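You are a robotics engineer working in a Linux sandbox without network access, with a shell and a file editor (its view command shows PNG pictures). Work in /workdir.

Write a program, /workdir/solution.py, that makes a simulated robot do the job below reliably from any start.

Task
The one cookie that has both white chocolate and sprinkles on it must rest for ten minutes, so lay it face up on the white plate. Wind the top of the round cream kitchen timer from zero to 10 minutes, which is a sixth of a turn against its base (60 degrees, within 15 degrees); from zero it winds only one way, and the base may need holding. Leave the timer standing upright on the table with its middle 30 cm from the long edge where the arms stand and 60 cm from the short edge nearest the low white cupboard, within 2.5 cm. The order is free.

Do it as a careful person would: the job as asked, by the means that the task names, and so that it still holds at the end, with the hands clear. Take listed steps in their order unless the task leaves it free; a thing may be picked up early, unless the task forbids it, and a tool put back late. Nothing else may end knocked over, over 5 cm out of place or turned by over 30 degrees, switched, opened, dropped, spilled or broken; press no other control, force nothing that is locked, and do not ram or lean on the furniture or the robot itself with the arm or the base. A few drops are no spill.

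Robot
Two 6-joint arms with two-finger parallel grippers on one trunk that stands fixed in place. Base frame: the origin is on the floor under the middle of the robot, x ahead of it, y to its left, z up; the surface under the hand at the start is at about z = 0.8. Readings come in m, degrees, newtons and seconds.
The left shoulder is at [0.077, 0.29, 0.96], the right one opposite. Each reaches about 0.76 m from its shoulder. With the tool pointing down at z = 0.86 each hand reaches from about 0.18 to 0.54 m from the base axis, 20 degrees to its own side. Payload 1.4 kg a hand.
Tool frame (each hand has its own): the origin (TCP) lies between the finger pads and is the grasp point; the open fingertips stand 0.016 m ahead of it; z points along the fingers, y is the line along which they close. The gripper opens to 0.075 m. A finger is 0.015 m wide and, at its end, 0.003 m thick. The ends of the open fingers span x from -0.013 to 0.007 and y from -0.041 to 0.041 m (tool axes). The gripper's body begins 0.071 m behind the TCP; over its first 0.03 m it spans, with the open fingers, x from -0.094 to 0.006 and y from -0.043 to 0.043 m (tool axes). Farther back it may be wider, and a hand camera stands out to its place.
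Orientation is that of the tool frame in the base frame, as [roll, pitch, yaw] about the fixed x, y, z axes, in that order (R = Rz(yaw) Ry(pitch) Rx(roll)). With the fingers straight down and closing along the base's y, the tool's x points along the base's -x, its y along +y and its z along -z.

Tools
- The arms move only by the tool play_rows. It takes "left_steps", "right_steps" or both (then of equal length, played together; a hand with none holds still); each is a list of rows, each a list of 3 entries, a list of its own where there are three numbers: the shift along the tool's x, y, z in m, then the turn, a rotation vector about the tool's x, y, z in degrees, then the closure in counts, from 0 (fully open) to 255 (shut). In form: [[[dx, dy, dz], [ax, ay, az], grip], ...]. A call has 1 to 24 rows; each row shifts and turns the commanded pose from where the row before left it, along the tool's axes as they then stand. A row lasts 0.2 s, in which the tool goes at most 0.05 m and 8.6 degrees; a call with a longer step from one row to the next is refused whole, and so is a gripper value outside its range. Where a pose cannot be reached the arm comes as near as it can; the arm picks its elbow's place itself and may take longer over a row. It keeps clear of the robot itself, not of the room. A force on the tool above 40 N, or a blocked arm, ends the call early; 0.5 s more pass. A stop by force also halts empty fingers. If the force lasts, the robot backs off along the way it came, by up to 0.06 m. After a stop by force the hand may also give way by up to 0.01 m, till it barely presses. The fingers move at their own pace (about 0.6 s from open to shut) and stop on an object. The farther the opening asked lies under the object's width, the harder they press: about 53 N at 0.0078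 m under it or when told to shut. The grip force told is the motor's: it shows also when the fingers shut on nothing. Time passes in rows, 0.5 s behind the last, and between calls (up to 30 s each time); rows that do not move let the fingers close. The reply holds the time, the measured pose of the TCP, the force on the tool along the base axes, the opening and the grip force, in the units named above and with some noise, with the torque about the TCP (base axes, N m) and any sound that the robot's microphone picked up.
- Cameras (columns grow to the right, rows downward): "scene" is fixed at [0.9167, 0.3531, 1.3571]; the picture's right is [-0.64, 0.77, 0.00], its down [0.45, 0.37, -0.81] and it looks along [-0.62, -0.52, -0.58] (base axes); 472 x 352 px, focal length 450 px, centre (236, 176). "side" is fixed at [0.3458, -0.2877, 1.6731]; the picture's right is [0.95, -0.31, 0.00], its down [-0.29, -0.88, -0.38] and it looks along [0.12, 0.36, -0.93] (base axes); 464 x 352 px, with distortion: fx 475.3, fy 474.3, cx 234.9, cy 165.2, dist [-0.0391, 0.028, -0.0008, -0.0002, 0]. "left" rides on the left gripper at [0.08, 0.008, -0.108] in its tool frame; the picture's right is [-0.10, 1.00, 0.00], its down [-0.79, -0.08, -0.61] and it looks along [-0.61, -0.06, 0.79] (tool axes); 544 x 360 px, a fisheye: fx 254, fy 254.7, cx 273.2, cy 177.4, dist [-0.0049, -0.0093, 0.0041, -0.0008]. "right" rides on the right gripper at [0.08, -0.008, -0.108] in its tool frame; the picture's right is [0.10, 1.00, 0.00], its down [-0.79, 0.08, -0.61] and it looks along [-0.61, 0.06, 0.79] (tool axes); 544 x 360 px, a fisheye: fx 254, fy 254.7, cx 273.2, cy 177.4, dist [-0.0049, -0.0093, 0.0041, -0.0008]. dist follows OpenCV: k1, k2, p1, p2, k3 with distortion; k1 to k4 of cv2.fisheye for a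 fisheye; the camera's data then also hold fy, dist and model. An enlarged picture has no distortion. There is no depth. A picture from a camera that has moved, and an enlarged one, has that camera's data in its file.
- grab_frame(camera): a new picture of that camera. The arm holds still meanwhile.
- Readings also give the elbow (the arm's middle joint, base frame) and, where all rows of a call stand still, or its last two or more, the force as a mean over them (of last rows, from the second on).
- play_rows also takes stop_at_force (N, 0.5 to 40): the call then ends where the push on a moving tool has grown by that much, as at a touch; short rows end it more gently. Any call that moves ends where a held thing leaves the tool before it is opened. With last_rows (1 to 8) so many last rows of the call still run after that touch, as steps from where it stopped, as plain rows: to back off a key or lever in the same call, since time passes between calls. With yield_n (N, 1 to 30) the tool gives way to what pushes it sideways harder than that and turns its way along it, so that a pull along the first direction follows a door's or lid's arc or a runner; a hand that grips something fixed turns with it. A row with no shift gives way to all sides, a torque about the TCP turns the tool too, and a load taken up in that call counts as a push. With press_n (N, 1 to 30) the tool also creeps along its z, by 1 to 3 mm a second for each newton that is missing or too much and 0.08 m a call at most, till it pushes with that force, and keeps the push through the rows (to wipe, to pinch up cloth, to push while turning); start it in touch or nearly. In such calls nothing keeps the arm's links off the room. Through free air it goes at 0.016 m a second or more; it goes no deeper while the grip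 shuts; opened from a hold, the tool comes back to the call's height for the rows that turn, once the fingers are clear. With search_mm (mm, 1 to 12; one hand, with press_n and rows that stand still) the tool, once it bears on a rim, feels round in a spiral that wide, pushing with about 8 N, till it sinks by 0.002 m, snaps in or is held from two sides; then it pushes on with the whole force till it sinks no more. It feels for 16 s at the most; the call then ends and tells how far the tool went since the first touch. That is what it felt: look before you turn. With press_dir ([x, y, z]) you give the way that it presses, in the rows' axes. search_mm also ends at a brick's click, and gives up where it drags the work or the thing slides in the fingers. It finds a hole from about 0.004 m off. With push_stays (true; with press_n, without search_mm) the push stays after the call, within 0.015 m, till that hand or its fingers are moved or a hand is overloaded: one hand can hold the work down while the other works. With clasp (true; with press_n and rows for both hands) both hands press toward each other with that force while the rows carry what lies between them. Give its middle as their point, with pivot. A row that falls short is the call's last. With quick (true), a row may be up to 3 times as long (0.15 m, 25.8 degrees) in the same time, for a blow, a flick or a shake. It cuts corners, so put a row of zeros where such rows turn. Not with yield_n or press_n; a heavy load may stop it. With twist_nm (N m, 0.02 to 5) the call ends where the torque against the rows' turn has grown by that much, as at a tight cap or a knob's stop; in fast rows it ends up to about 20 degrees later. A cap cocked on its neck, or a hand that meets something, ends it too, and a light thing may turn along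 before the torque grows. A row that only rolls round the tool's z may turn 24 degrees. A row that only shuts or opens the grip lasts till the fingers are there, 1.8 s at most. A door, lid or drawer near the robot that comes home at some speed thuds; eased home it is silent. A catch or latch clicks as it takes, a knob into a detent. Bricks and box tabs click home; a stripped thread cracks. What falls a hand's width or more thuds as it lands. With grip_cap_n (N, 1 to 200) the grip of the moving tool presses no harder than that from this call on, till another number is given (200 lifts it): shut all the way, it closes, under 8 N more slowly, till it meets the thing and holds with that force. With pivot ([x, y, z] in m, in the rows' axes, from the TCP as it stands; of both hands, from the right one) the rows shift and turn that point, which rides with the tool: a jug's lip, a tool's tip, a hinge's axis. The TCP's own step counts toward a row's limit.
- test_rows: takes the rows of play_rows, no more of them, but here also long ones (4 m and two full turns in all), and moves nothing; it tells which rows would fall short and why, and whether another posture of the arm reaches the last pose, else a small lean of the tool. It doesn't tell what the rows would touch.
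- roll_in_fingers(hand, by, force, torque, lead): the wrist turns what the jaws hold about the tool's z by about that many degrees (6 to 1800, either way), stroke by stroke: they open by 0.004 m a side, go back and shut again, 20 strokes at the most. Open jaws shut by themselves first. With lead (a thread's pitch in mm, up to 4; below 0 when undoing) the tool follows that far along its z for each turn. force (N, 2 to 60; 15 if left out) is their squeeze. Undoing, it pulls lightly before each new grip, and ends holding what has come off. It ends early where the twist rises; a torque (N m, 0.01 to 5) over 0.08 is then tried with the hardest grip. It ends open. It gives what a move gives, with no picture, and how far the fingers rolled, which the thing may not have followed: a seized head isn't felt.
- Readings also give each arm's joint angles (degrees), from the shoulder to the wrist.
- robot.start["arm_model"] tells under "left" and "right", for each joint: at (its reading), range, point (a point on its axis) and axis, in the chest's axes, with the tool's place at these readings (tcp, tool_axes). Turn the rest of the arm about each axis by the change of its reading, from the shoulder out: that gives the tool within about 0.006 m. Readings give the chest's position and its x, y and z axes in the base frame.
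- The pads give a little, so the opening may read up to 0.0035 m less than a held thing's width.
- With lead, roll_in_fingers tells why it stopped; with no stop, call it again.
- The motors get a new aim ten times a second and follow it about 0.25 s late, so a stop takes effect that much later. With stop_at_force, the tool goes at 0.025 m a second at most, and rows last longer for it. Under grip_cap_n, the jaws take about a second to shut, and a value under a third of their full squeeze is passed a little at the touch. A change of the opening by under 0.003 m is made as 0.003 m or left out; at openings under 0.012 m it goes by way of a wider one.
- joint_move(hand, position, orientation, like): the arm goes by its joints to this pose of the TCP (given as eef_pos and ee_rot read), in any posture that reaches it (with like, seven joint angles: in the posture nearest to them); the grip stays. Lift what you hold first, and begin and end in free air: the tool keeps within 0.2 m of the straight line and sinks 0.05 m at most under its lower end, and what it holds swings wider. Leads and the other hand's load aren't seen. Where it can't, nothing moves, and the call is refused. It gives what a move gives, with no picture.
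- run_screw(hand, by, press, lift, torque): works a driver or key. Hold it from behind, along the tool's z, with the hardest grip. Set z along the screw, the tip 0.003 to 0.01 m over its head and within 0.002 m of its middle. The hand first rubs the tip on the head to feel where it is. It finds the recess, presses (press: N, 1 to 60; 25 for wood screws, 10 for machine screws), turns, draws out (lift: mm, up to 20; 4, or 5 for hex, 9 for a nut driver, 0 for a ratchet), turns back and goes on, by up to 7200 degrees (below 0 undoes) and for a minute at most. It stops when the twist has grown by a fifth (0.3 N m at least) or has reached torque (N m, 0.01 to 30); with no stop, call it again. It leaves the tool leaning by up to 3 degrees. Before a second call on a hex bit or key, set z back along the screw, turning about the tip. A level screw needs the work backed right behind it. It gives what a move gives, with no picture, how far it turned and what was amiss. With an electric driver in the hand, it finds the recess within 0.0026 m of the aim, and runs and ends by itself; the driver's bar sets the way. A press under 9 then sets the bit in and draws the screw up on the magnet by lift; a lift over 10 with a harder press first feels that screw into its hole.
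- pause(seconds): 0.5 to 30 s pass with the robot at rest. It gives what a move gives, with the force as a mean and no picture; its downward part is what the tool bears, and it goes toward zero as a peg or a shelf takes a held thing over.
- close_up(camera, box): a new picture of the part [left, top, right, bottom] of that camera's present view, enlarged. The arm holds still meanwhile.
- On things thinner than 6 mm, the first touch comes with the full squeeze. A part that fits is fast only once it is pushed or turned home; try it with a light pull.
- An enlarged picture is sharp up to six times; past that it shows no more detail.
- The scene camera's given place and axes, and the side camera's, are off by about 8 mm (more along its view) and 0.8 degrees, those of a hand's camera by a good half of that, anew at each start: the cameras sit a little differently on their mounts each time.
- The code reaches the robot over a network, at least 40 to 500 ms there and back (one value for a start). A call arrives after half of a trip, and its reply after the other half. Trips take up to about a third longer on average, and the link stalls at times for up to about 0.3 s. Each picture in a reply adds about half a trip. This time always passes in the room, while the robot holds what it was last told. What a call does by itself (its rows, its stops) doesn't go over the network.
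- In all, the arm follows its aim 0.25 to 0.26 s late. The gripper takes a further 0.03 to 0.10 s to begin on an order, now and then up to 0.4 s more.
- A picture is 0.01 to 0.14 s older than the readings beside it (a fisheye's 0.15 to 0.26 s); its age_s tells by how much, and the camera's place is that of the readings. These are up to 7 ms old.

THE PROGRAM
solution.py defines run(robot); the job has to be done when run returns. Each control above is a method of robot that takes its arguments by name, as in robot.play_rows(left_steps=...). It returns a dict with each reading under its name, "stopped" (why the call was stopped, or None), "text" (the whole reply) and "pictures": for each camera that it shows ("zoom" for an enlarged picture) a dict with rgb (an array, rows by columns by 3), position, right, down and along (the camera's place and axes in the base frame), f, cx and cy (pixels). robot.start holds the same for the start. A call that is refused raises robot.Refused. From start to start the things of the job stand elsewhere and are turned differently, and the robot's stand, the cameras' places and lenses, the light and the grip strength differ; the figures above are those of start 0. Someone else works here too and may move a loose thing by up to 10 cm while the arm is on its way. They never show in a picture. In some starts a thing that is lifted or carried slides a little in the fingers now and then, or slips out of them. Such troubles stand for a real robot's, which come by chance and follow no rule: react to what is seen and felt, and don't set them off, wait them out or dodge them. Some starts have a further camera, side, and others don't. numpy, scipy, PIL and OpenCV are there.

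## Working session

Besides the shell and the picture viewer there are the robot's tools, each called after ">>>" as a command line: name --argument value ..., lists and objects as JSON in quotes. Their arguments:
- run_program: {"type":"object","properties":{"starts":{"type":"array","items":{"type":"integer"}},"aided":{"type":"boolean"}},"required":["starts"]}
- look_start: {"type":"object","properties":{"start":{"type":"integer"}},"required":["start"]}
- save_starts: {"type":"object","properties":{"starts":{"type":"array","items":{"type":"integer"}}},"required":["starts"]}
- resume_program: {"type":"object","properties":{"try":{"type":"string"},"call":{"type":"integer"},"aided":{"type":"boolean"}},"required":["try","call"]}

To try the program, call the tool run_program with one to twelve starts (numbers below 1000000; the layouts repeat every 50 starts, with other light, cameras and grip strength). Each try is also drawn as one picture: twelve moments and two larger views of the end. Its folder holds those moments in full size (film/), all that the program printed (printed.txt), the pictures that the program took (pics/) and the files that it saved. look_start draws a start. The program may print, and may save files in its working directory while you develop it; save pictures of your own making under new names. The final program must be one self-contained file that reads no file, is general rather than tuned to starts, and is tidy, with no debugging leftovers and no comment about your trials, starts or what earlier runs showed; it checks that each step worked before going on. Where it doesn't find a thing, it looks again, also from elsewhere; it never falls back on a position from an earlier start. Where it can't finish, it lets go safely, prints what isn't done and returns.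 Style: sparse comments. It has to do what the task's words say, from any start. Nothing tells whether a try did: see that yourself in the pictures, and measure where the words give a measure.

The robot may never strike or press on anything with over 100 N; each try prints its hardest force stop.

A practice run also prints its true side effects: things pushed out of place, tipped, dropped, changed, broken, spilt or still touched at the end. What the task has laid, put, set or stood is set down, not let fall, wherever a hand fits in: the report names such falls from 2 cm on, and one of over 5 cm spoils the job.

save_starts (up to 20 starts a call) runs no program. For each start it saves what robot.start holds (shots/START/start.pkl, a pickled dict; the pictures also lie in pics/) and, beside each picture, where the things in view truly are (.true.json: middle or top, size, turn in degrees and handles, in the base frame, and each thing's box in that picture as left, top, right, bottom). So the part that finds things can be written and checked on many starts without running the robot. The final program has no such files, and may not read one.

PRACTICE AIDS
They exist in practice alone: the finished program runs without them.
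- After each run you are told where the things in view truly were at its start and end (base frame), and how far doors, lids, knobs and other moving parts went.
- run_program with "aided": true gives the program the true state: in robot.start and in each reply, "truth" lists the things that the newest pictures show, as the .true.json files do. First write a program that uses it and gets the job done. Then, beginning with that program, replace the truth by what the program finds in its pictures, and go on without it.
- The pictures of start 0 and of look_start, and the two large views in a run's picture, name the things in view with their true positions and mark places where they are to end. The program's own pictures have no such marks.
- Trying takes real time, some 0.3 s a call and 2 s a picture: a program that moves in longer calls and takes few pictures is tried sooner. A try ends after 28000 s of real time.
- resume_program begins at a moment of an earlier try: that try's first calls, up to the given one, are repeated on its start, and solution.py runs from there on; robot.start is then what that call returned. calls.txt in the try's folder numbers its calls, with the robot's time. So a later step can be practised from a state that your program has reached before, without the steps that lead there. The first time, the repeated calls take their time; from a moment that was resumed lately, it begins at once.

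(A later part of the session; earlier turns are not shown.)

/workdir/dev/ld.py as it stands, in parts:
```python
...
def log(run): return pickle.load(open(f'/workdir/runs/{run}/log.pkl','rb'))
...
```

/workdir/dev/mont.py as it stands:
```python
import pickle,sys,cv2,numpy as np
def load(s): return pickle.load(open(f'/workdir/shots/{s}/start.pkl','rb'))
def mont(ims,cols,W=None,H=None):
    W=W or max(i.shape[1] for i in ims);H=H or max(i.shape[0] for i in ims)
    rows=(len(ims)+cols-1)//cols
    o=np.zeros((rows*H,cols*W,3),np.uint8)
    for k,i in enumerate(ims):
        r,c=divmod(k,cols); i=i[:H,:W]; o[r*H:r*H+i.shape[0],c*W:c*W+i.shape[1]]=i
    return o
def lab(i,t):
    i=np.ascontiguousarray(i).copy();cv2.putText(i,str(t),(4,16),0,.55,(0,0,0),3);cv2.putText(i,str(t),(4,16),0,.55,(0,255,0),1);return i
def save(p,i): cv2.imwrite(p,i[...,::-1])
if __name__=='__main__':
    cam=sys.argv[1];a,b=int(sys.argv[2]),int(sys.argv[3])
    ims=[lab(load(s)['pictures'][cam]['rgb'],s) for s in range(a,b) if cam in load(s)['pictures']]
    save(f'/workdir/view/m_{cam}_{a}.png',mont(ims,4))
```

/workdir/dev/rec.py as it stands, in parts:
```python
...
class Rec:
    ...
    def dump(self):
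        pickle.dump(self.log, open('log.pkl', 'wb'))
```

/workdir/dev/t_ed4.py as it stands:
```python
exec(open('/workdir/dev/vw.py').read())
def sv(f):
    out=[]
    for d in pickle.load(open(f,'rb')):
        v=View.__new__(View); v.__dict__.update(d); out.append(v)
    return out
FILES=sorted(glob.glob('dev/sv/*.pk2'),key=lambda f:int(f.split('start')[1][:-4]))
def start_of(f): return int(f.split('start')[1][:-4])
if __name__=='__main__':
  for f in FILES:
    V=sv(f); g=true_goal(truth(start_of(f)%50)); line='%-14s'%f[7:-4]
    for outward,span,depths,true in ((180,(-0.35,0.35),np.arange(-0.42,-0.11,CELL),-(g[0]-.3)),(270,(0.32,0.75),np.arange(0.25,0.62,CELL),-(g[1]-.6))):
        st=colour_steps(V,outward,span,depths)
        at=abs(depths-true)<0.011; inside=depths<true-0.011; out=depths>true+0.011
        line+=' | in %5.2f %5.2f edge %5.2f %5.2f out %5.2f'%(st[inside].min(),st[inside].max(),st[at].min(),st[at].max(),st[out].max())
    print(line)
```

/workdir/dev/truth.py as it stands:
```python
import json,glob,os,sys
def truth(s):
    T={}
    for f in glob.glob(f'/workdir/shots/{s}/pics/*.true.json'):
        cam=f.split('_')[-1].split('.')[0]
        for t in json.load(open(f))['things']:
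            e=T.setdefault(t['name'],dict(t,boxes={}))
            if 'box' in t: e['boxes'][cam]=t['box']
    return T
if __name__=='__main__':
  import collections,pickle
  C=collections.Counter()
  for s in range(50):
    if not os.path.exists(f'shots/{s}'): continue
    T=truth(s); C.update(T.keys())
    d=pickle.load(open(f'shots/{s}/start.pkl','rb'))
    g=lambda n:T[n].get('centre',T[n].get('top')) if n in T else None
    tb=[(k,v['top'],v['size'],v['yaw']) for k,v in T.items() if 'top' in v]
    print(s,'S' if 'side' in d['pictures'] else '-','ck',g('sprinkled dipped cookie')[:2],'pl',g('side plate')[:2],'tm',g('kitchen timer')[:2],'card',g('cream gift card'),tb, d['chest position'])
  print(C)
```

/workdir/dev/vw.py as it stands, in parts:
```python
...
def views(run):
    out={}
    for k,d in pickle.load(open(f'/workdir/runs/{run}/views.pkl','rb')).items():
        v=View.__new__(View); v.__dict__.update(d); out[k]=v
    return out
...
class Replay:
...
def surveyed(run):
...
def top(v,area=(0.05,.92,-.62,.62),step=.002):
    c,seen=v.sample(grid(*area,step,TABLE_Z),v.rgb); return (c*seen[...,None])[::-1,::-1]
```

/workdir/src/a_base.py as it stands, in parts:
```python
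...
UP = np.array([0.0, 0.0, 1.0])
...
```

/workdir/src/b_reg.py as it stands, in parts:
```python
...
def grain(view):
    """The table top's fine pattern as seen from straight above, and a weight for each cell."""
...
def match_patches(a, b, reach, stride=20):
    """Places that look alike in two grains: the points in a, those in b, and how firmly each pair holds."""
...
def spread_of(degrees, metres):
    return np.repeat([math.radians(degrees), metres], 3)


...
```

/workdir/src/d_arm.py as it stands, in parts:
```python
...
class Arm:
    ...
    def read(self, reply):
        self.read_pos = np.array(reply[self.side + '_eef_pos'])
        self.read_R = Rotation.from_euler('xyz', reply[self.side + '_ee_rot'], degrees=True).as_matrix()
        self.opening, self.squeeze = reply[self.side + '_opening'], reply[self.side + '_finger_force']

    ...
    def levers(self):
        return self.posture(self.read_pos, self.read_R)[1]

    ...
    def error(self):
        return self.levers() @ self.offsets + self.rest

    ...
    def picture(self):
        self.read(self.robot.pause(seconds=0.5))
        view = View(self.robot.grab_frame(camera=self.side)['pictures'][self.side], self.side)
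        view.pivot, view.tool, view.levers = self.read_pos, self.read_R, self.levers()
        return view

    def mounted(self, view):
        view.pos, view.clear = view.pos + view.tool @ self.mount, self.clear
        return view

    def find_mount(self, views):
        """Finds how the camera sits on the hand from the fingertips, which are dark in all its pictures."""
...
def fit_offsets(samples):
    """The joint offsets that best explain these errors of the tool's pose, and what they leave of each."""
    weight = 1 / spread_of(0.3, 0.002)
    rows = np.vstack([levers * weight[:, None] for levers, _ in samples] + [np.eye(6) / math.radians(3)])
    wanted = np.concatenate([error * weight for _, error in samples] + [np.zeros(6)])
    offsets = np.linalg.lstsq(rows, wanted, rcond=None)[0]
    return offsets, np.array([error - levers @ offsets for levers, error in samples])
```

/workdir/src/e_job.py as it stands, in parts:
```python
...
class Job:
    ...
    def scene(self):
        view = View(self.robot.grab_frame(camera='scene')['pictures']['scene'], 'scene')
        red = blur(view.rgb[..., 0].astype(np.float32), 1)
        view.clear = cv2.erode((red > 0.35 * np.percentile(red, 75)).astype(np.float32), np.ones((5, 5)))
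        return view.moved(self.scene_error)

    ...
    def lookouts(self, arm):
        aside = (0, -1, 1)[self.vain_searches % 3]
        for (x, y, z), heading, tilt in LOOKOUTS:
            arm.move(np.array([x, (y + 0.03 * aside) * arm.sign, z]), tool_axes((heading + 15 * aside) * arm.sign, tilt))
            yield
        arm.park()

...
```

```bash
cd /workdir && sed -n 168,176p runs/055_start62/trace.txt | cut -c1-190; grep -n "find_cookie" runs/055_start62/trace.txt | cut -c1-120; grep -h "survey" runs/055_start*/trace.txt | cut -c1-170
```

```text
124 226.3     look(right) -> V28 err [-5.9, -3.3, -3.7] rest [-1.2, -0.5, -1.1] n5
126 227.4     sight_cookie(V28, [421.5, -105.5, 800.0], 0.100) -> [416.5, -104.5, 800.0]
127 227.4     touch_down(right, [413.7, -106.7, 814.7], R(h18.3 t46.0 r0.0))
127 227.4       move(right, [413.7, -106.7, 830.8], R(h18.3 t46.0 r0.0)) @ ([416.5, -105.3, 833.0] R(h18.5 t46.4 r0.4)) o74.9/0.1 f[-3.4, -1.5, 1.9]
128 231.2       move(right, [413.7, -106.7, 828.0], R(h18.3 t46.0 r0.0)) @ ([414.9, -106.1, 830.2] R(h18.6 t46.2 r0.4)) o74.9/0.1 f[-0.1, 1.0, 1.2]
129 232.4       move(right, [413.7, -106.7, 825.2], R(h18.3 t46.0 r0.0)) @ ([413.2, -107.9, 823.4] R(h18.2 t45.7 r-0.4)) o74.9/0.0 f[-2.2, -0.6, 3.0]
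130 233.6       move(right, [413.7, -106.7, 818.4], R(h18.3 t46.0 r0.0)) @ ([414.2, -107.6, 819.6] R(h18.1 t46.0 r-0.3)) o74.9/0.1 f[0.5, 0.8, 2.3]
131 234.8       move(right, [413.7, -106.7, 814.6], R(h18.3 t46.0 r0.0)) @ ([415.2, -106.0, 816.6] R(h18.2 t46.4 r0.0)) o74.9/0.1 f[-0.3, -0.5, 3.5]
132 236.0       move(right, [413.7, -106.7, 811.6], R(h18.3 t46.0 r0.0)) @ ([415.7, -105.5, 815.7] R(h18.3 t47.0 r0.3)) o74.9/0.1 f[-4.2, -4.1, 7.0]
23: 26  25.7   find_cookie(V6) -> [421.5, -105.5, 800.0]
86: 68 129.9   find_cookie(V14) -> [421.5, -105.5, 800.0]
151:113 202.5   find_cookie(V25) -> [421.5, -105.5, 800.0]
190:142 247.5   find_cookie(V30) -> [421.5, -105.5, 800.0]
272:210 337.9   find_cookie(V36) -> [696.4, -189.1, 805.0]
337:252 411.7   find_cookie(V48) -> [696.4, -189.1, 805.0]
  3   4.3 survey() goal [480.1, 168.2, 800.0] offs [[0.7, -0.2, -0.1, 0.3, 1.6, -3.5], [-0.4, 0.0, -0.2, 0.1, -0.9, -0.7]]
  3   4.3 survey() goal [531.0, 168.6, 800.0] offs [[0.2, -0.4, -0.3, -0.2, 0.2, 2.0], [-0.5, -1.9, 1.5, -2.6, -2.4, -2.2]]
  3   3.4 survey() goal [526.5, 218.0, 800.0] offs [[-1.6, 1.1, -2.1, 2.6, -4.3, 1.5], [1.0, -1.0, 0.6, -0.2, 1.7, -0.2]]
  3   4.0 survey() goal [477.0, 165.5, 800.0] offs [[0.1, 0.2, -0.8, 1.7, -0.5, -1.3], [0.1, 0.5, -1.2, 2.0, 0.6, -2.1]]
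  3   4.4 survey() goal [475.5, 167.4, 800.0] offs [[0.1, 0.3, -0.7, 1.9, 0.5, 1.4], [0.3, 2.2, -3.0, 5.0, 2.5, 2.0]]
  3   3.2 survey() goal [577.5, 117.5, 800.0] offs [[-0.0, 1.5, -2.6, 3.3, 0.1, 5.5], [-0.7, -0.2, -0.3, 1.5, -1.2, 2.4]]
  3   4.2 survey() goal [528.0, 119.0, 800.0] offs [[0.5, -0.4, 0.2, 0.4, 0.7, -3.5], [-0.6, 0.5, -0.9, 1.7, -1.1, 0.2]]
  3   4.2 survey() goal [574.5, 222.5, 800.0] offs [[1.0, -4.2, 4.9, -6.2, 0.9, 1.6], [0.3, 0.7, -1.3, 3.2, -0.4, -1.2]]
  3   4.4 survey() goal [582.0, 171.5, 800.0] offs [[0.5, -1.3, 1.3, -1.0, 1.2, 0.4], [0.1, -0.3, 0.1, -0.6, -0.4, -2.2]]
  3   4.2 survey() goal [529.5, 117.5, 800.0] offs [[0.7, -0.4, 0.2, 0.8, 1.5, 0.4], [0.6, 1.9, -3.0, 4.2, 2.7, -1.8]]
  3   4.1 survey() goal [483.4, 219.8, 800.0] offs [[-1.5, -0.7, -0.3, -0.8, -2.8, 3.6], [-0.3, -0.6, 0.4, 0.2, -0.3, 2.4]]
  3   4.6 survey() goal [524.0, 117.6, 800.0] offs [[0.2, 2.3, -3.6, 4.9, -1.0, 0.6], [0.2, -1.0, 0.9, -0.3, -0.0, -0.9]]
```

```bash
cd /workdir && cat dev/ld.py; sed -n 176,186p runs/055_start62/trace.txt | cut -c1-190; cat > dev/t_sv9.py <<'E'
exec(open('dev/vw.py').read())
run=sys.argv[1]
j,vs=surveyed(run)
for a in j.arms:
    print(a.side, np.degrees(a.offsets).round(1), a.mount*1000)
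    off,rests=fit_offsets(a.samples)
    for (l,e),r in zip(a.samples,rests): print('  err',np.degrees(e[:3]).round(1),(e[3:]*1000).round(1),'rest',np.degrees(r[:3]).round(2),(r[3:]*1000).round(1))
print('scene',np.degrees(j.scene_error[:3]).round(2),(j.scene_error[3:]*1000).round(1))
gs=[grain(v) for v in vs]
for a in range(7):
    row=[]
    for b in range(7):
        f=match_patches(gs[a],gs[b],5,20) if a!=b else None
        row.append('%3d/%3d'%((np.linalg.norm(f[0]-f[1],axis=1)<0.002).sum(),len(f[0])) if f else '   -   ')
    print(a,' '.join(row))
ims=[top(v) for v in vs]
g=np.clip(j.pattern[0]*50+128,0,255)[::-1,::-1]
cv2.imwrite('view/sv.png',np.vstack([np.hstack(ims[:3]),np.hstack(ims[3:6]),np.hstack([ims[6],cv2.resize(np.dstack([g]*3),ims[0].shape[1::-1]),ims[6]*0])])[...,::-1].astype(np.uint8))
E
python dev/t_sv9.py 055_start64
```

```text
import sys,pickle,json,glob,os
sys.path.insert(0,'/workdir/dev')
from mont import *
from truth import truth
import numpy as np
np.set_printoptions(suppress=True,linewidth=200,precision=4)
def log(run): return pickle.load(open(f'/workdir/runs/{run}/log.pkl','rb'))
def true_goal(T):
    if 'pine work table' in T: return np.array(T['pine work table']['top'])-[.24,.18,0]
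    for n,p in (('cream gift card',(.58,-.375)),('sheet of baking paper',(.67,.294)),('gold twist tie',(.58,-.286))):
        if n in T: return np.r_[np.array(T[n]['centre'][:2])-p+[.53,.12],.8]
132 236.0       move(right, [413.7, -106.7, 811.6], R(h18.3 t46.0 r0.0)) @ ([415.7, -105.5, 815.7] R(h18.3 t47.0 r0.3)) o74.9/0.1 f[-4.2, -4.1, 7.0]
133 237.2       move(right, [415.7, -105.5, 810.7], R(h18.3 t47.0 r0.3)) @ ([417.4, -103.6, 815.2] R(h18.4 t47.6 r0.5)) o74.9/0.0 f[-4.3, -2.4, 10.4]
134 238.4       move(right, [417.4, -103.6, 823.9], R(h18.4 t47.6 r0.5), 0.010) @ ([417.3, -103.7, 816.0] R(h18.4 t47.6 r0.5)) o74.9/0.0 f[-1.3, -1.4, 0.5]
135 239.6     look(right) -> V29 err [-5.8, -3.2, -3.6] rest [-1.2, -0.5, -1.1] n5
137 240.6     sight_cookie(V29, [421.5, -105.5, 800.0], 0.100)
138 240.6 park(left)
138 240.6 park(right)
138 240.6   move(right, [396.4, -110.9, 910.0], R(h18.4 t47.5 r0.5), 0.020) @ ([391.8, -114.3, 897.8] R(h18.4 t44.5 r-0.2)) o74.9/0.1 f[1.4, -1.2, -3.3]
139 245.1   move(right, [210.0, -380.0, 970.0], R(h0.0 t0.0 r0.0)) @ ([208.8, -378.8, 970.8] R(h0.1 t1.3 r0.7)) o74.9/0.1 f[-0.9, 1.4, -0.8]
140 247.5 find_things()
141 247.5   find_plate(V30) -> [696.4, -191.1, 800.0]
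left [ 1.  -4.2  4.9 -6.2  0.9  1.6] [-5.7497 -0.7593  3.3516]
  err [-3.6 -4.1 -0.7] [12.4 -0.6  2.5] rest [ 0.17 -0.09 -0.01] [ 4.5 -0.9 -0. ]
  err [-2.4 -4.9 -1.2] [13.1  0.1  6. ] rest [-0.21  0.03 -0.41] [ 3.2 -3.  -4.2]
  err [-0.4 -5.7 -0.2] [-5.7  4.3  4.3] rest [ 0.07 -0.24  0.45] [-9.6  0.2  4.4]
right [ 0.3  0.7 -1.3  3.2 -0.4 -1.2] [-0.3557  3.2722  2.0057]
  err [-1.4  2.3  1.3] [-4.7 -2.5  2.7] rest [-0.28  0.02 -0.2 ] [3.1 0.2 0.3]
  err [-0.9  2.6  1.7] [-8.4 -0.6  0.2] rest [-0.18  0.12  0.08] [ 1.  -0.2  0.4]
  err [0.9 2.3 1.6] [-10.2   5.6   3.4] rest [ 0.28 -0.25  0.08] [-2.3  2.9  0.2]
scene [-0.31 -0.61 -0.75] [-3.8  5.  -8.3]
0    -    152/174   1/  6   2/  4   3/  4   2/  2   2/  6
1 152/172    -      1/ 10   2/  5   4/  9   0/  3   7/ 14
2   1/  5   1/  9    -     21/ 33  52/ 72   6/ 10 124/134
3   1/  3   1/  7  20/ 33    -    103/149  77/ 91  98/137
4   1/  6   5/ 10  53/ 70 106/145    -     74/113 122/146
5   2/  4   0/  3   5/  7  76/ 92  76/113    -     58/ 70
6   2/ 10   6/ 13 123/134  98/137 111/145  61/ 70    -   
```

View /workdir/view/sv.png

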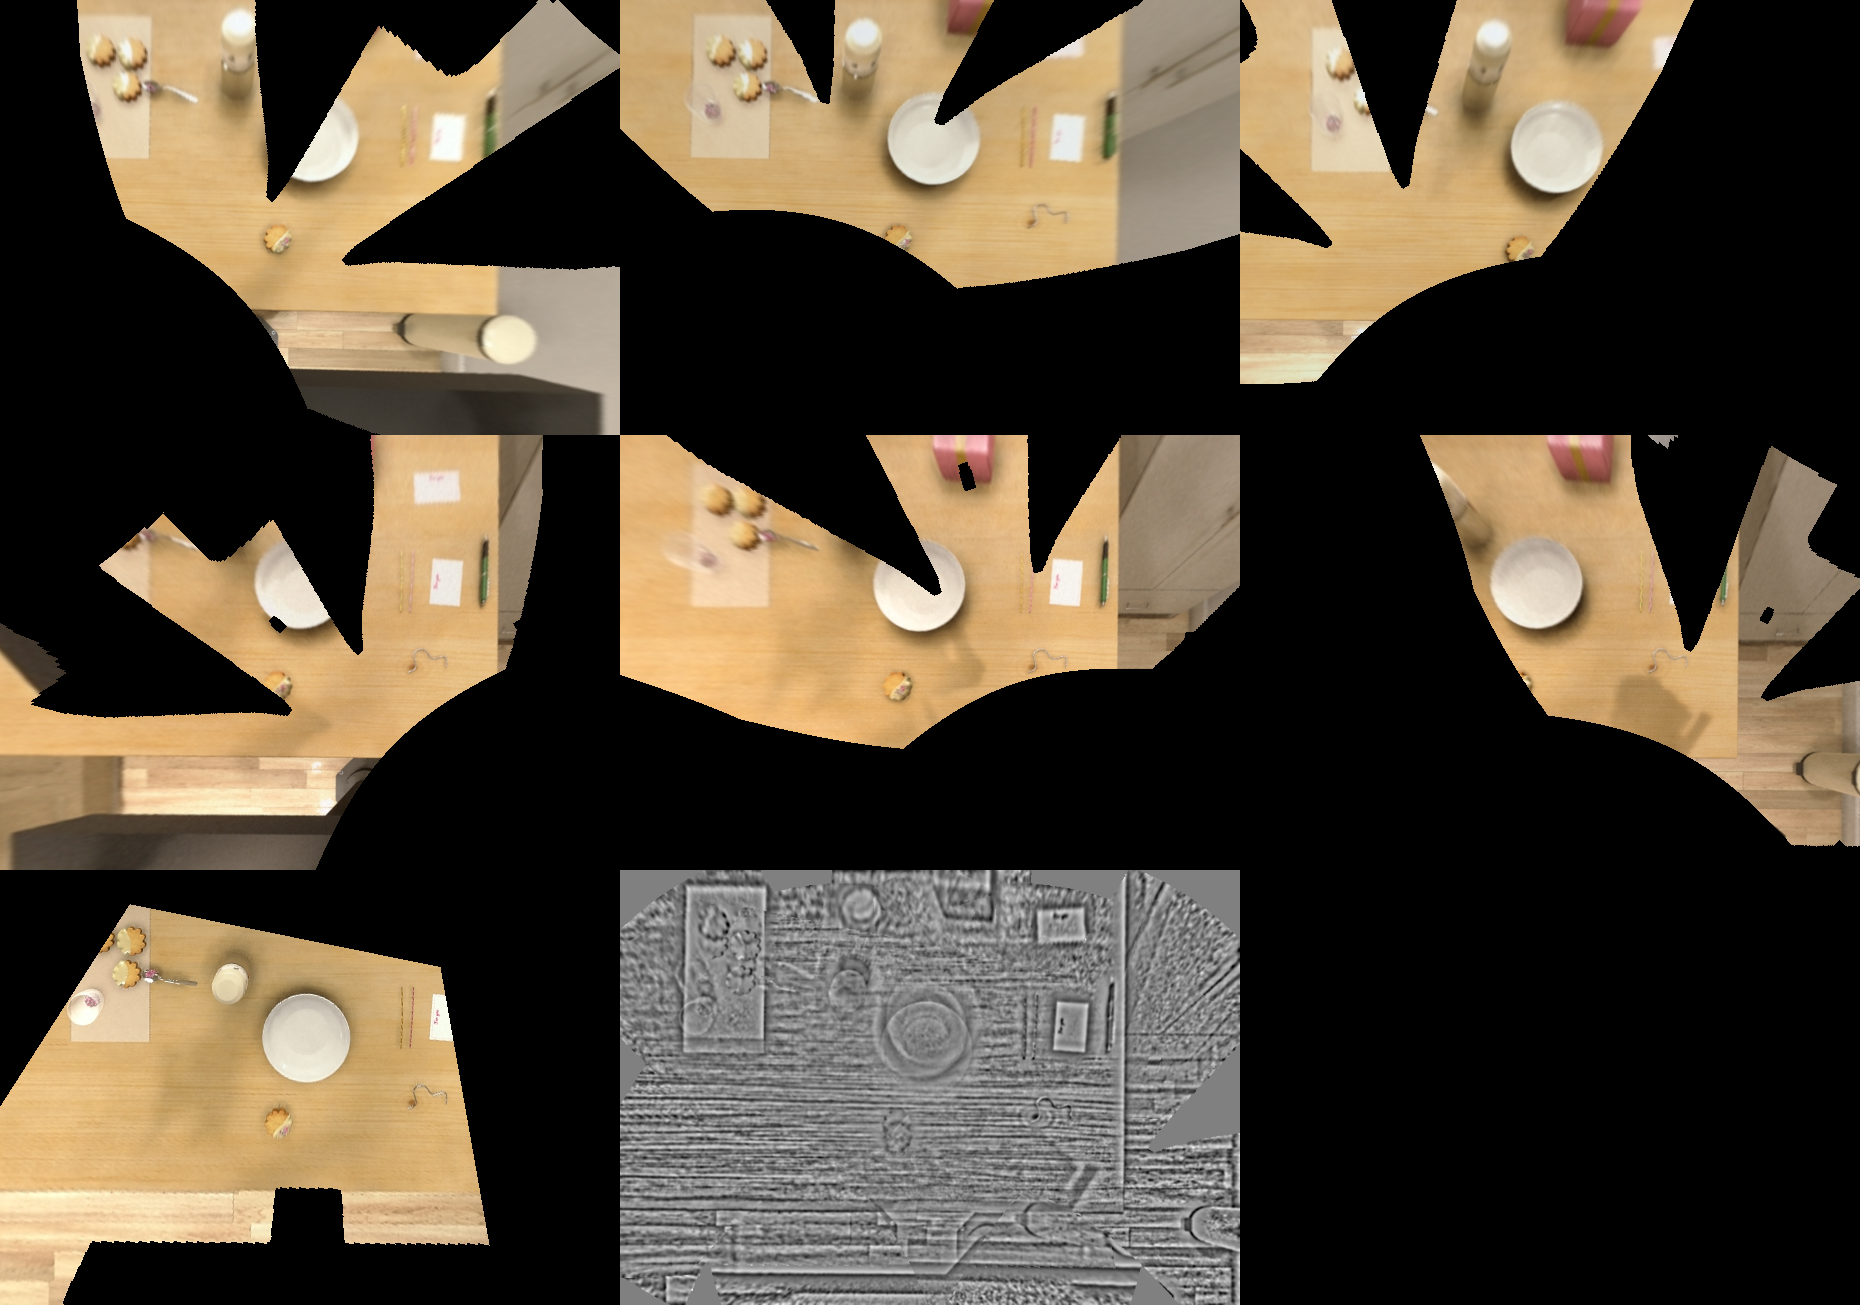

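```bash
cd /workdir && cat > dev/t_sv10.py <<'E'
exec(open('dev/vw.py').read())
import time
run=sys.argv[1]
reg=register
def spy(view,pattern,error,reaches,spread):
    t=time.time(); e,n=reg(view,pattern,error,reaches,spread)
    print(view.camera,(view.pivot*1000).round(),'from',np.degrees(error[:3]).round(1),(error[3:]*1000).round(1),reaches,'->',np.degrees(e[:3]).round(1),(e[3:]*1000).round(1),n,'%.1fs'%(time.time()-t))
    return e,n
register=spy
t=time.time()
j,vs=surveyed(run)
print(time.time()-t)
E
python dev/t_sv10.py 055_start64; ls runs | grep -c start; ls runs/*/log.pkl | wc -l
```

```text
left [356. 100. 984.] from [-0. -0. -7.] [0. 0. 0.] (26,) -> [-0.7 -1.2 -6.1] [-10.5  -8.4  -4.6] 7 0.4s
left [356. 100. 984.] from [-0.  -0.  -3.5] [0. 0. 0.] (26,) -> [-0.2 -1.2  0.9] [-28.8 -22.9   9. ] 11 0.4s
left [356. 100. 984.] from [0. 0. 0.] [0. 0. 0.] (26,) -> [-3.7 -4.3  0.9] [-38.7 -11.8  10.7] 67 0.4s
left [356. 100. 984.] from [0.  0.  3.5] [0. 0. 0.] (26,) -> [-4.  -4.6  0.9] [-40.  -10.9  10.6] 84 0.7s
left [356. 100. 984.] from [0. 0. 7.] [0. 0. 0.] (26,) -> [-3.  -5.2  1.4] [-38.5 -15.    4.6] 36 0.5s
left [477. 161. 992.] from [-0. -0. -7.] [0. 0. 0.] (26,) -> [-1.8 -4.  -6.8] [-36.9  12.7   3.9] 13 0.4s
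left [477. 161. 992.] from [-0.  -0.  -3.5] [0. 0. 0.] (26,) -> [-0.9 -3.   0.6] [-29.1 -12.9  12.7] 31 0.4s
left [477. 161. 992.] from [0. 0. 0.] [0. 0. 0.] (26,) -> [-1.9 -3.5  0.6] [-31.3  -8.4  14.8] 63 0.4s
left [477. 161. 992.] from [0.  0.  3.5] [0. 0. 0.] (26,) -> [-2.1 -4.4  0.5] [-34.3  -7.8  14.2] 67 0.4s
left [477. 161. 992.] from [0. 0. 7.] [0. 0. 0.] (26,) -> [-1.4 -2.7  0.6] [-27.2 -10.4  13.5] 19 0.4s
left [356. 100. 984.] from [-3.8 -4.4  0.9] [ 1.8 -1.2  1.7] (16,) -> [-4.7 -2.4 -0.8] [11.   9.5  2. ] 8 0.6s
left [477. 161. 992.] from [-2.6 -5.3  0.7] [ 5.6 -1.3 10.8] (16,) -> [-2.4 -4.6  0. ] [-0.8 -5.4 13.3] 8 0.7s
left [377. 308. 974.] from [-0.2 -5.9  0.9] [ 0.1 -0.2 -2.2] (16,) -> [-2.5 -6.8 -1.5] [-12.8  12.7 -14.4] 8 0.5s
right [ 360. -100.  983.] from [-0. -0. -7.] [0. 0. 0.] (26,) -> [-0.1  3.  -3.8] [ 1.6  3.5 -1.2] 2 0.5s
right [ 360. -100.  983.] from [-0.  -0.  -3.5] [0. 0. 0.] (26,) -> [-0.6  1.5 -2.8] [-5.4  0.  -0.8] 7 0.6s
right [ 360. -100.  983.] from [0. 0. 0.] [0. 0. 0.] (26,) -> [-1.5  2.2  2.3] [-27.8 -17.7  11.7] 70 0.5s
right [ 360. -100.  983.] from [0.  0.  3.5] [0. 0. 0.] (26,) -> [-1.2  2.1  2.6] [-28.3 -19.7  11.8] 104 0.4s
right [ 360. -100.  983.] from [0. 0. 7.] [0. 0. 0.] (26,) -> [-1.3  1.7  2.6] [-29.2 -19.1  10.8] 63 0.4s
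right [ 480. -156.  991.] from [-0. -0. -7.] [0. 0. 0.] (26,) -> [ 1.4  5.5 -9.4] [-0.9  1.  -3.6] 2 0.3s
right [ 480. -156.  991.] from [-0.  -0.  -3.5] [0. 0. 0.] (26,) -> [-3.4  3.1  1.7] [-23.   -4.2   5.1] 16 0.4s
right [ 480. -156.  991.] from [0. 0. 0.] [0. 0. 0.] (26,) -> [-1.   2.5  2.7] [-26.9 -15.    8. ] 38 0.4s
right [ 480. -156.  991.] from [0.  0.  3.5] [0. 0. 0.] (26,) -> [-0.8  2.4  2.8] [-27.7 -16.5   8.7] 117 0.4s
right [ 480. -156.  991.] from [0. 0. 7.] [0. 0. 0.] (26,) -> [-0.9  2.7  2.8] [-26.7 -16.5   9. ] 80 0.3s
right [ 360. -100.  983.] from [-0.8  2.1  2.7] [0.7 0.6 2.7] (16,) -> [-1.5  1.4  2.4] [-27.3 -17.    5.5] 40 0.5s
right [ 480. -156.  991.] from [-0.7  2.2  2.8] [-1.8 -0.5 -1.4] (16,) -> [-0.9  2.1  2.7] [-27.8 -15.7   6. ] 82 0.5s
right [ 372. -310.  977.] from [0.8 2.3 2.7] [1.3 0.3 5.3] (16,) -> [0.9 0.6 2.5] [-18.8  -6.4  -8.7] 15 0.4s
40.31954741477966
139
112
```

```bash
cd /workdir && cat dev/t_ed11.py | head -30; python - <<'E'
import glob,os,re
seen={}
for p in sorted(glob.glob('runs/*/log.pkl')):
    r=p.split('/')[1]; s=int(r.split('start')[1]); seen.setdefault(s,[]).append(r[:3])
print(len(seen)); print(seen)
E
```

```text
__name__='x'
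exec(open('/workdir/dev/t_ed4.py').read())
R=[]
def ratio(st): b=st.argmax(); return [st[b],st[b]/st[abs(np.arange(len(st))-b)>8].max()]
for f in FILES[int(sys.argv[1])::int(sys.argv[2])]:
    V=sv(f); g=true_goal(truth(start_of(f)%50)); got=table_corner(V)
    if not got: print(f,'NONE'); continue
    c,sl=got; e=(c+0.3*toward(sl)+0.6*toward(sl+90)-np.r_[g[:2],.8])[:2]*1000
    back=np.arange(-0.42, -0.11, CELL)
    st,sh=edge_steps(V,180+sl,(-.35,.35),back); stand=(sh*(back>-STAND_REACH)).argmin()
    R.append([*e,sl,*ratio(st[:stand-5]),*ratio(st[back<0.3-g[0]-0.011])])
    if abs(e).max()>5.5 or R[-1][4]<2.7 or R[-1][5]>.024: print(f[7:-4],np.round(R[-1],3).tolist())
R=np.array(R); print(R.mean(0).round(2),R.std(0).round(2),R.min(0).round(3),R.max(0).round(3),sep='\n')
59
{0: ['004', '013', '029', '030'], 1: ['004', '031'], 7: ['004', '031', '042'], 20: ['005', '006', '043'], 10: ['007', '009', '011', '012', '043'], 18: ['008', '043', '044'], 14: ['012', '043', '044', '045', '048'], 2: ['012', '031'], 23: ['012', '044'], 27: ['012', '045', '046', '047'], 4: ['012', '031', '042'], 5: ['012', '031', '042'], 6: ['012', '031', '042'], 8: ['012', '031', '042'], 9: ['012', '043'], 3: ['031', '042'], 11: ['043'], 12: ['043'], 13: ['043'], 15: ['043'], 16: ['043'], 17: ['043'], 19: ['043'], 21: ['044'], 22: ['044', '045'], 24: ['044'], 25: ['044'], 26: ['044'], 28: ['045', '046'], 29: ['046', '047', '048'], 30: ['046', '048'], 31: ['046', '048'], 32: ['046', '048'], 33: ['047', '048'], 34: ['047', '048'], 35: ['047', '048'], 36: ['047', '048'], 37: ['048'], 38: ['048'], 39: ['048'], 50: ['049'], 51: ['049'], 52: ['049'], 53: ['049', '054', '055'], 54: ['049', '055'], 55: ['049', '051', '052', '053'], 56: ['049'], 57: ['049', '055'], 58: ['049'], 59: ['049'], 60: ['049', '055'],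 64: ['049', '055'], 61: ['055'], 62: ['055'], 63: ['055'], 65: ['055'], 66: ['055'], 67: ['055'], 68: ['055']}
```

```bash
cd /workdir && cat > dev/t_sv11.py <<'E'
exec(open('dev/vw.py').read())
cv2.setNumThreads(1)
class Got(Exception): pass
def raw(run):
    L=log(run); L=L[:1]+L[3:]
    j=Job(Replay(L)); views=[]
    for arm in j.arms:
        shots=[arm.picture() for _ in j.lookouts(arm)]
        arm.find_mount(shots); views+=[arm.mounted(v) for v in shots]
    return j,views,j.scene()
def all_runs():
    seen={}
    for p in sorted(glob.glob('runs/*/log.pkl')):
        r=p.split('/')[1]
        if r[:3] in ('031','042','043','044','045','046','047','048','049') or int(r[:3])>=55: seen.setdefault(int(r.split('start')[1]),[]).append(r)
    return seen
if __name__=='__main__':
  for s,rs in list(all_runs().items())[int(sys.argv[1])::2]:
    for run in rs[::-1]:
        try: j,views,scene=raw(run); break
        except Exception as e: pass
    else: print(s,'no'); continue
    pickle.dump(([v.__dict__ for v in views],scene.__dict__),open(f'/tmp/raw{s}.pkl','wb'))
    pattern=grain(scene); out='%3d'%s
    for mine in ([0,1,2],[3,4,5]):
        trials=[(*register(views[k],pattern,np.r_[UP*yaw,0,0,0],(26,),spread_of(4,0.006)),k) for k in mine[:2] for yaw in np.radians([-7,-3.5,0,3.5,7])]
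        error,n,best=max(trials,key=lambda t:t[1])
        offsets=fit_offsets([(views[best].levers,np.r_[error[:3],0,0,0])])[0]
        shift=error-views[best].levers@offsets
        old=[register(views[k],pattern,views[k].levers@offsets,(16,),spread_of(4,0.006))[1] for k in mine]
        new=[register(views[k],pattern,views[k].levers@offsets+shift,(16,),spread_of(4,0.006))[1] for k in mine]
        out+=' | best %3d n>40 %2d %s %s old %s new %s'%(n,sum(t[1]>40 for t in trials),np.degrees(error[:3]).round().astype(int),(error[3:]*1000).round().astype(int),old,new)
    print(out,flush=True)
E
export OMP_NUM_THREADS=1 OPENBLAS_NUM_THREADS=1; (timeout 560 python dev/t_sv11.py 0 > /tmp/s0.txt 2>&1 & timeout 560 python dev/t_sv11.py 1 > /tmp/s1.txt 2>&1; wait); cat /tmp/s0.txt /tmp/s1.txt | sort -n
```

```text
1 no
2 no
3 no
4 no
5 no
6 no
7 no
8 no
9 no
10 no
11 no
12 no
13 no
14 no
15 no
16 no
17 no
18 no
19 no
20 no
21 no
22 no
23 no
24 no
25 no
26 no
27 no
28 no
29 no
30 no
31 no
32 no
33 no
34 no
35 no
36 no
37 no
38 no
39 no
 50 | best 125 n>40  7 [ 2 -2  2] [-3  1  8] old [129, 86, 50] new [140, 87, 48] | best 166 n>40  8 [-1  2  4] [ -4 -12   9] old [131, 160, 133] new [161, 180, 140]
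 51 | best 139 n>40  7 [1 3 1] [-18   5  -1] old [162, 158, 118] new [171, 186, 170] | best 160 n>40  6 [-1  2  0] [-16 -11   1] old [160, 171, 124] new [164, 171, 121]
 52 | best 101 n>40  6 [ 0 -1 -3] [-5 -2  4] old [105, 66, 58] new [112, 66, 62] | best 130 n>40  6 [-1 -1  4] [-5 -6  5] old [132, 105, 65] new [134, 113, 61]
 53 | best 127 n>40  6 [-1  1  5] [ 5 -4 -1] old [132, 107, 57] new [133, 109, 55] | best 174 n>40  9 [1 0 1] [12 -3 -3] old [167, 122, 91] new [166, 114, 95]
 54 | best 130 n>40  8 [ 0 -1 -2] [12  2  7] old [135, 130, 109] new [156, 143, 118] | best 109 n>40  7 [ 3 -1  1] [9 0 5] old [162, 144, 77] new [166, 151, 85]
 55 | best 150 n>40  6 [ 0 -1  4] [ -5 -17   7] old [74, 92, 71] new [142, 165, 85] | best 116 n>40  6 [ 0 -1  2] [ -2 -20   9] old [92, 111, 42] new [154, 141, 116]
 56 | best 114 n>40  4 [2 2 0] [-26   8   4] old [65, 8, 3] new [144, 133, 156] | best  95 n>40  5 [-1  2  3] [-22 -17   7] old [85, 67, 55] new [101, 101, 76]
 57 | best  78 n>40  6 [ 4 -1 -3] [-9 20  6] old [164, 150, 137] new [173, 169, 139] | best 145 n>40  8 [-1 -1  1] [-13  10   6] old [146, 153, 65] new [154, 155, 72]
 58 | best 164 n>40  8 [ 0  3 -2] [-10   1   3] old [159, 183, 162] new [167, 182, 159] | best 169 n>40  8 [ 2  0 -2] [-14 -11   5] old [182, 129, 88] new [180, 125, 95]
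 59 | best  99 n>40  6 [-1 -2 -1] [-15 -17   4] old [88, 111, 42] new [116, 140, 75] | best 156 n>40  8 [ 0 -1  0] [-14 -14   1] old [170, 148, 123] new [174, 162, 128]
 60 | best 112 n>40  6 [1 1 1] [-1 -6  5] old [107, 81, 69] new [112, 85, 71] | best 105 n>40  6 [-2  0  1] [ -4 -23   5] old [97, 74, 57] new [124, 83, 71]
 61 | best 114 n>40  7 [ 1  1 -1] [3 8 0] old [117, 95, 60] new [116, 94, 53] | best 127 n>40  8 [-4  2 -2] [ 3 -8  0] old [173, 100, 90] new [176, 98, 87]
 62 | best 116 n>40  4 [ 1  2 -7] [-1 -8  3] old [101, 117, 86] new [103, 121, 84] | best 111 n>40  6 [ 0  3 -4] [-11 -21  13] old [67, 83, 51] new [94, 101, 92]
 63 | best 125 n>40  6 [0 0 4] [-19   5   3] old [135, 100, 62] new [143, 105, 63] | best 140 n>40  8 [ 0  1 -1] [-17  -6   2] old [139, 120, 111] new [155, 120, 113]
 64 | best  84 n>40  4 [-4 -5  1] [-40 -11  11] old [8, 8, 8] new [128, 128, 124] | best 117 n>40  5 [-1  2  3] [-28 -17   9] old [40, 82, 15] new [106, 135, 70]
 65 | best 190 n>40  8 [-1 -1  0] [14  3  1] old [141, 212, 129] new [154, 211, 169] | best 171 n>40  8 [ 0 -1  2] [17  6 -1] old [141, 185, 92] new [146, 178, 108]
 66 | best 194 n>40  8 [-1  1  0] [-24   6   4] old [191, 190, 131] new [208, 212, 199] | best 109 n>40  6 [-4  1  3] [-14 -10   7] old [172, 162, 107] new [184, 167, 112]
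 67 | best 133 n>40  6 [ 2 -3 -5] [ 5 -6  7] old [158, 143, 133] new [175, 153, 140] | best 188 n>40  8 [ 0  0 -3] [-4 -7  3] old [187, 131, 74] new [196, 143, 72]
 68 | best 135 n>40  7 [3 2 0] [-15   8   9] old [127, 132, 89] new [137, 131, 93] | best 143 n>40  8 [ 0 -1  1] [-18 -11   6] old [143, 130, 109] new [161, 139, 108]
```

```bash
cd /workdir && cat dev/t_ck4.py; grep -n "sight_cookie(V" runs/055_start62/trace.txt | cut -c1-130; python dev/t_ck4.py 055_start62:27,28,29,31,32,33
```

```text
exec(open('/workdir/dev/vw.py').read())
import re
ims=[]
for arg in sys.argv[1:]:
  run,ks=arg.split(':'); ks=[int(k) for k in ks.split(',')]
  L=log(run); V=views(run)
  for line in open(f'runs/{run}/trace.txt'):
    m=re.match(r'\s*(\d+)\s+\S+\s+sight_cookie\(V(\d+), (\[.*?\]), (\S+)\)(?: -> (\[.*\]))?',line)
    if m and int(m[2]) in ks and L[int(m[1])][0]=='close_up':
        k=int(m[1]); v=V[int(m[2])]; z=View(L[k][2]['pictures']['zoom'],v.camera); z.pos,z.R=v.pos,v.R@v.given_R.T@z.R
        im=z.rgb.copy(); g=np.array(eval(m[3]))/1000; r=np.array(eval(m[5] or '[0,0,0]'))/1000
        for c,col in ((g,(0,255,0)),(r,(255,0,0))):
            for h in (0.004,):
                p=z.project(c+0.027*toward(np.arange(0,360,10.))+UP*h)
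                for q in p: cv2.circle(im,tuple(int(a) for a in q),2,col,-1)
        im=cv2.resize(im,(400,int(400*im.shape[0]/im.shape[1])))[:400]
        ims.append(lab(im,run+' V'+m[2]))
save('view/ck.png',mont(ims,4))
24: 26  25.7     sight_cookie(V6, [423.5, -100.5, 800.0], 0.300) -> [421.5, -105.5, 800.0]
87: 68 129.9     sight_cookie(V14, [421.5, -105.5, 800.0], 0.220) -> [421.5, -105.5, 800.0]
152:113 202.5     sight_cookie(V25, [421.5, -105.5, 800.0], 0.220) -> [421.5, -105.5, 800.0]
164:121 220.2     sight_cookie(V27, [421.5, -105.5, 800.0], 0.180) -> [417.5, -105.5, 800.0]
169:126 227.4     sight_cookie(V28, [421.5, -105.5, 800.0], 0.100) -> [416.5, -104.5, 800.0]
180:137 240.6     sight_cookie(V29, [421.5, -105.5, 800.0], 0.100)
191:142 247.5     sight_cookie(V30, [421.5, -105.5, 800.0], 0.220) -> [421.5, -105.5, 800.0]
203:150 264.5     sight_cookie(V32, [421.5, -105.5, 800.0], 0.180) -> [416.5, -105.5, 800.0]
208:155 272.4     sight_cookie(V33, [421.5, -105.5, 800.0], 0.100) -> [416.5, -102.5, 800.0]
219:166 286.1     sight_cookie(V34, [421.5, -105.5, 800.0], 0.100) -> [414.5, -126.5, 800.0]
273:210 337.9     sight_cookie(V36, [696.4, -191.1, 805.0], 0.220) -> [696.4, -189.1, 805.0]
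338:252 411.7     sight_cookie(V48, [696.4, -189.1, 805.0], 0.220) -> [696.4, -189.1, 805.0]
```

```bash
cd /workdir && python dev/t_ck4.py 055_start62:27,28,29,34
```

```text
(no output)
```

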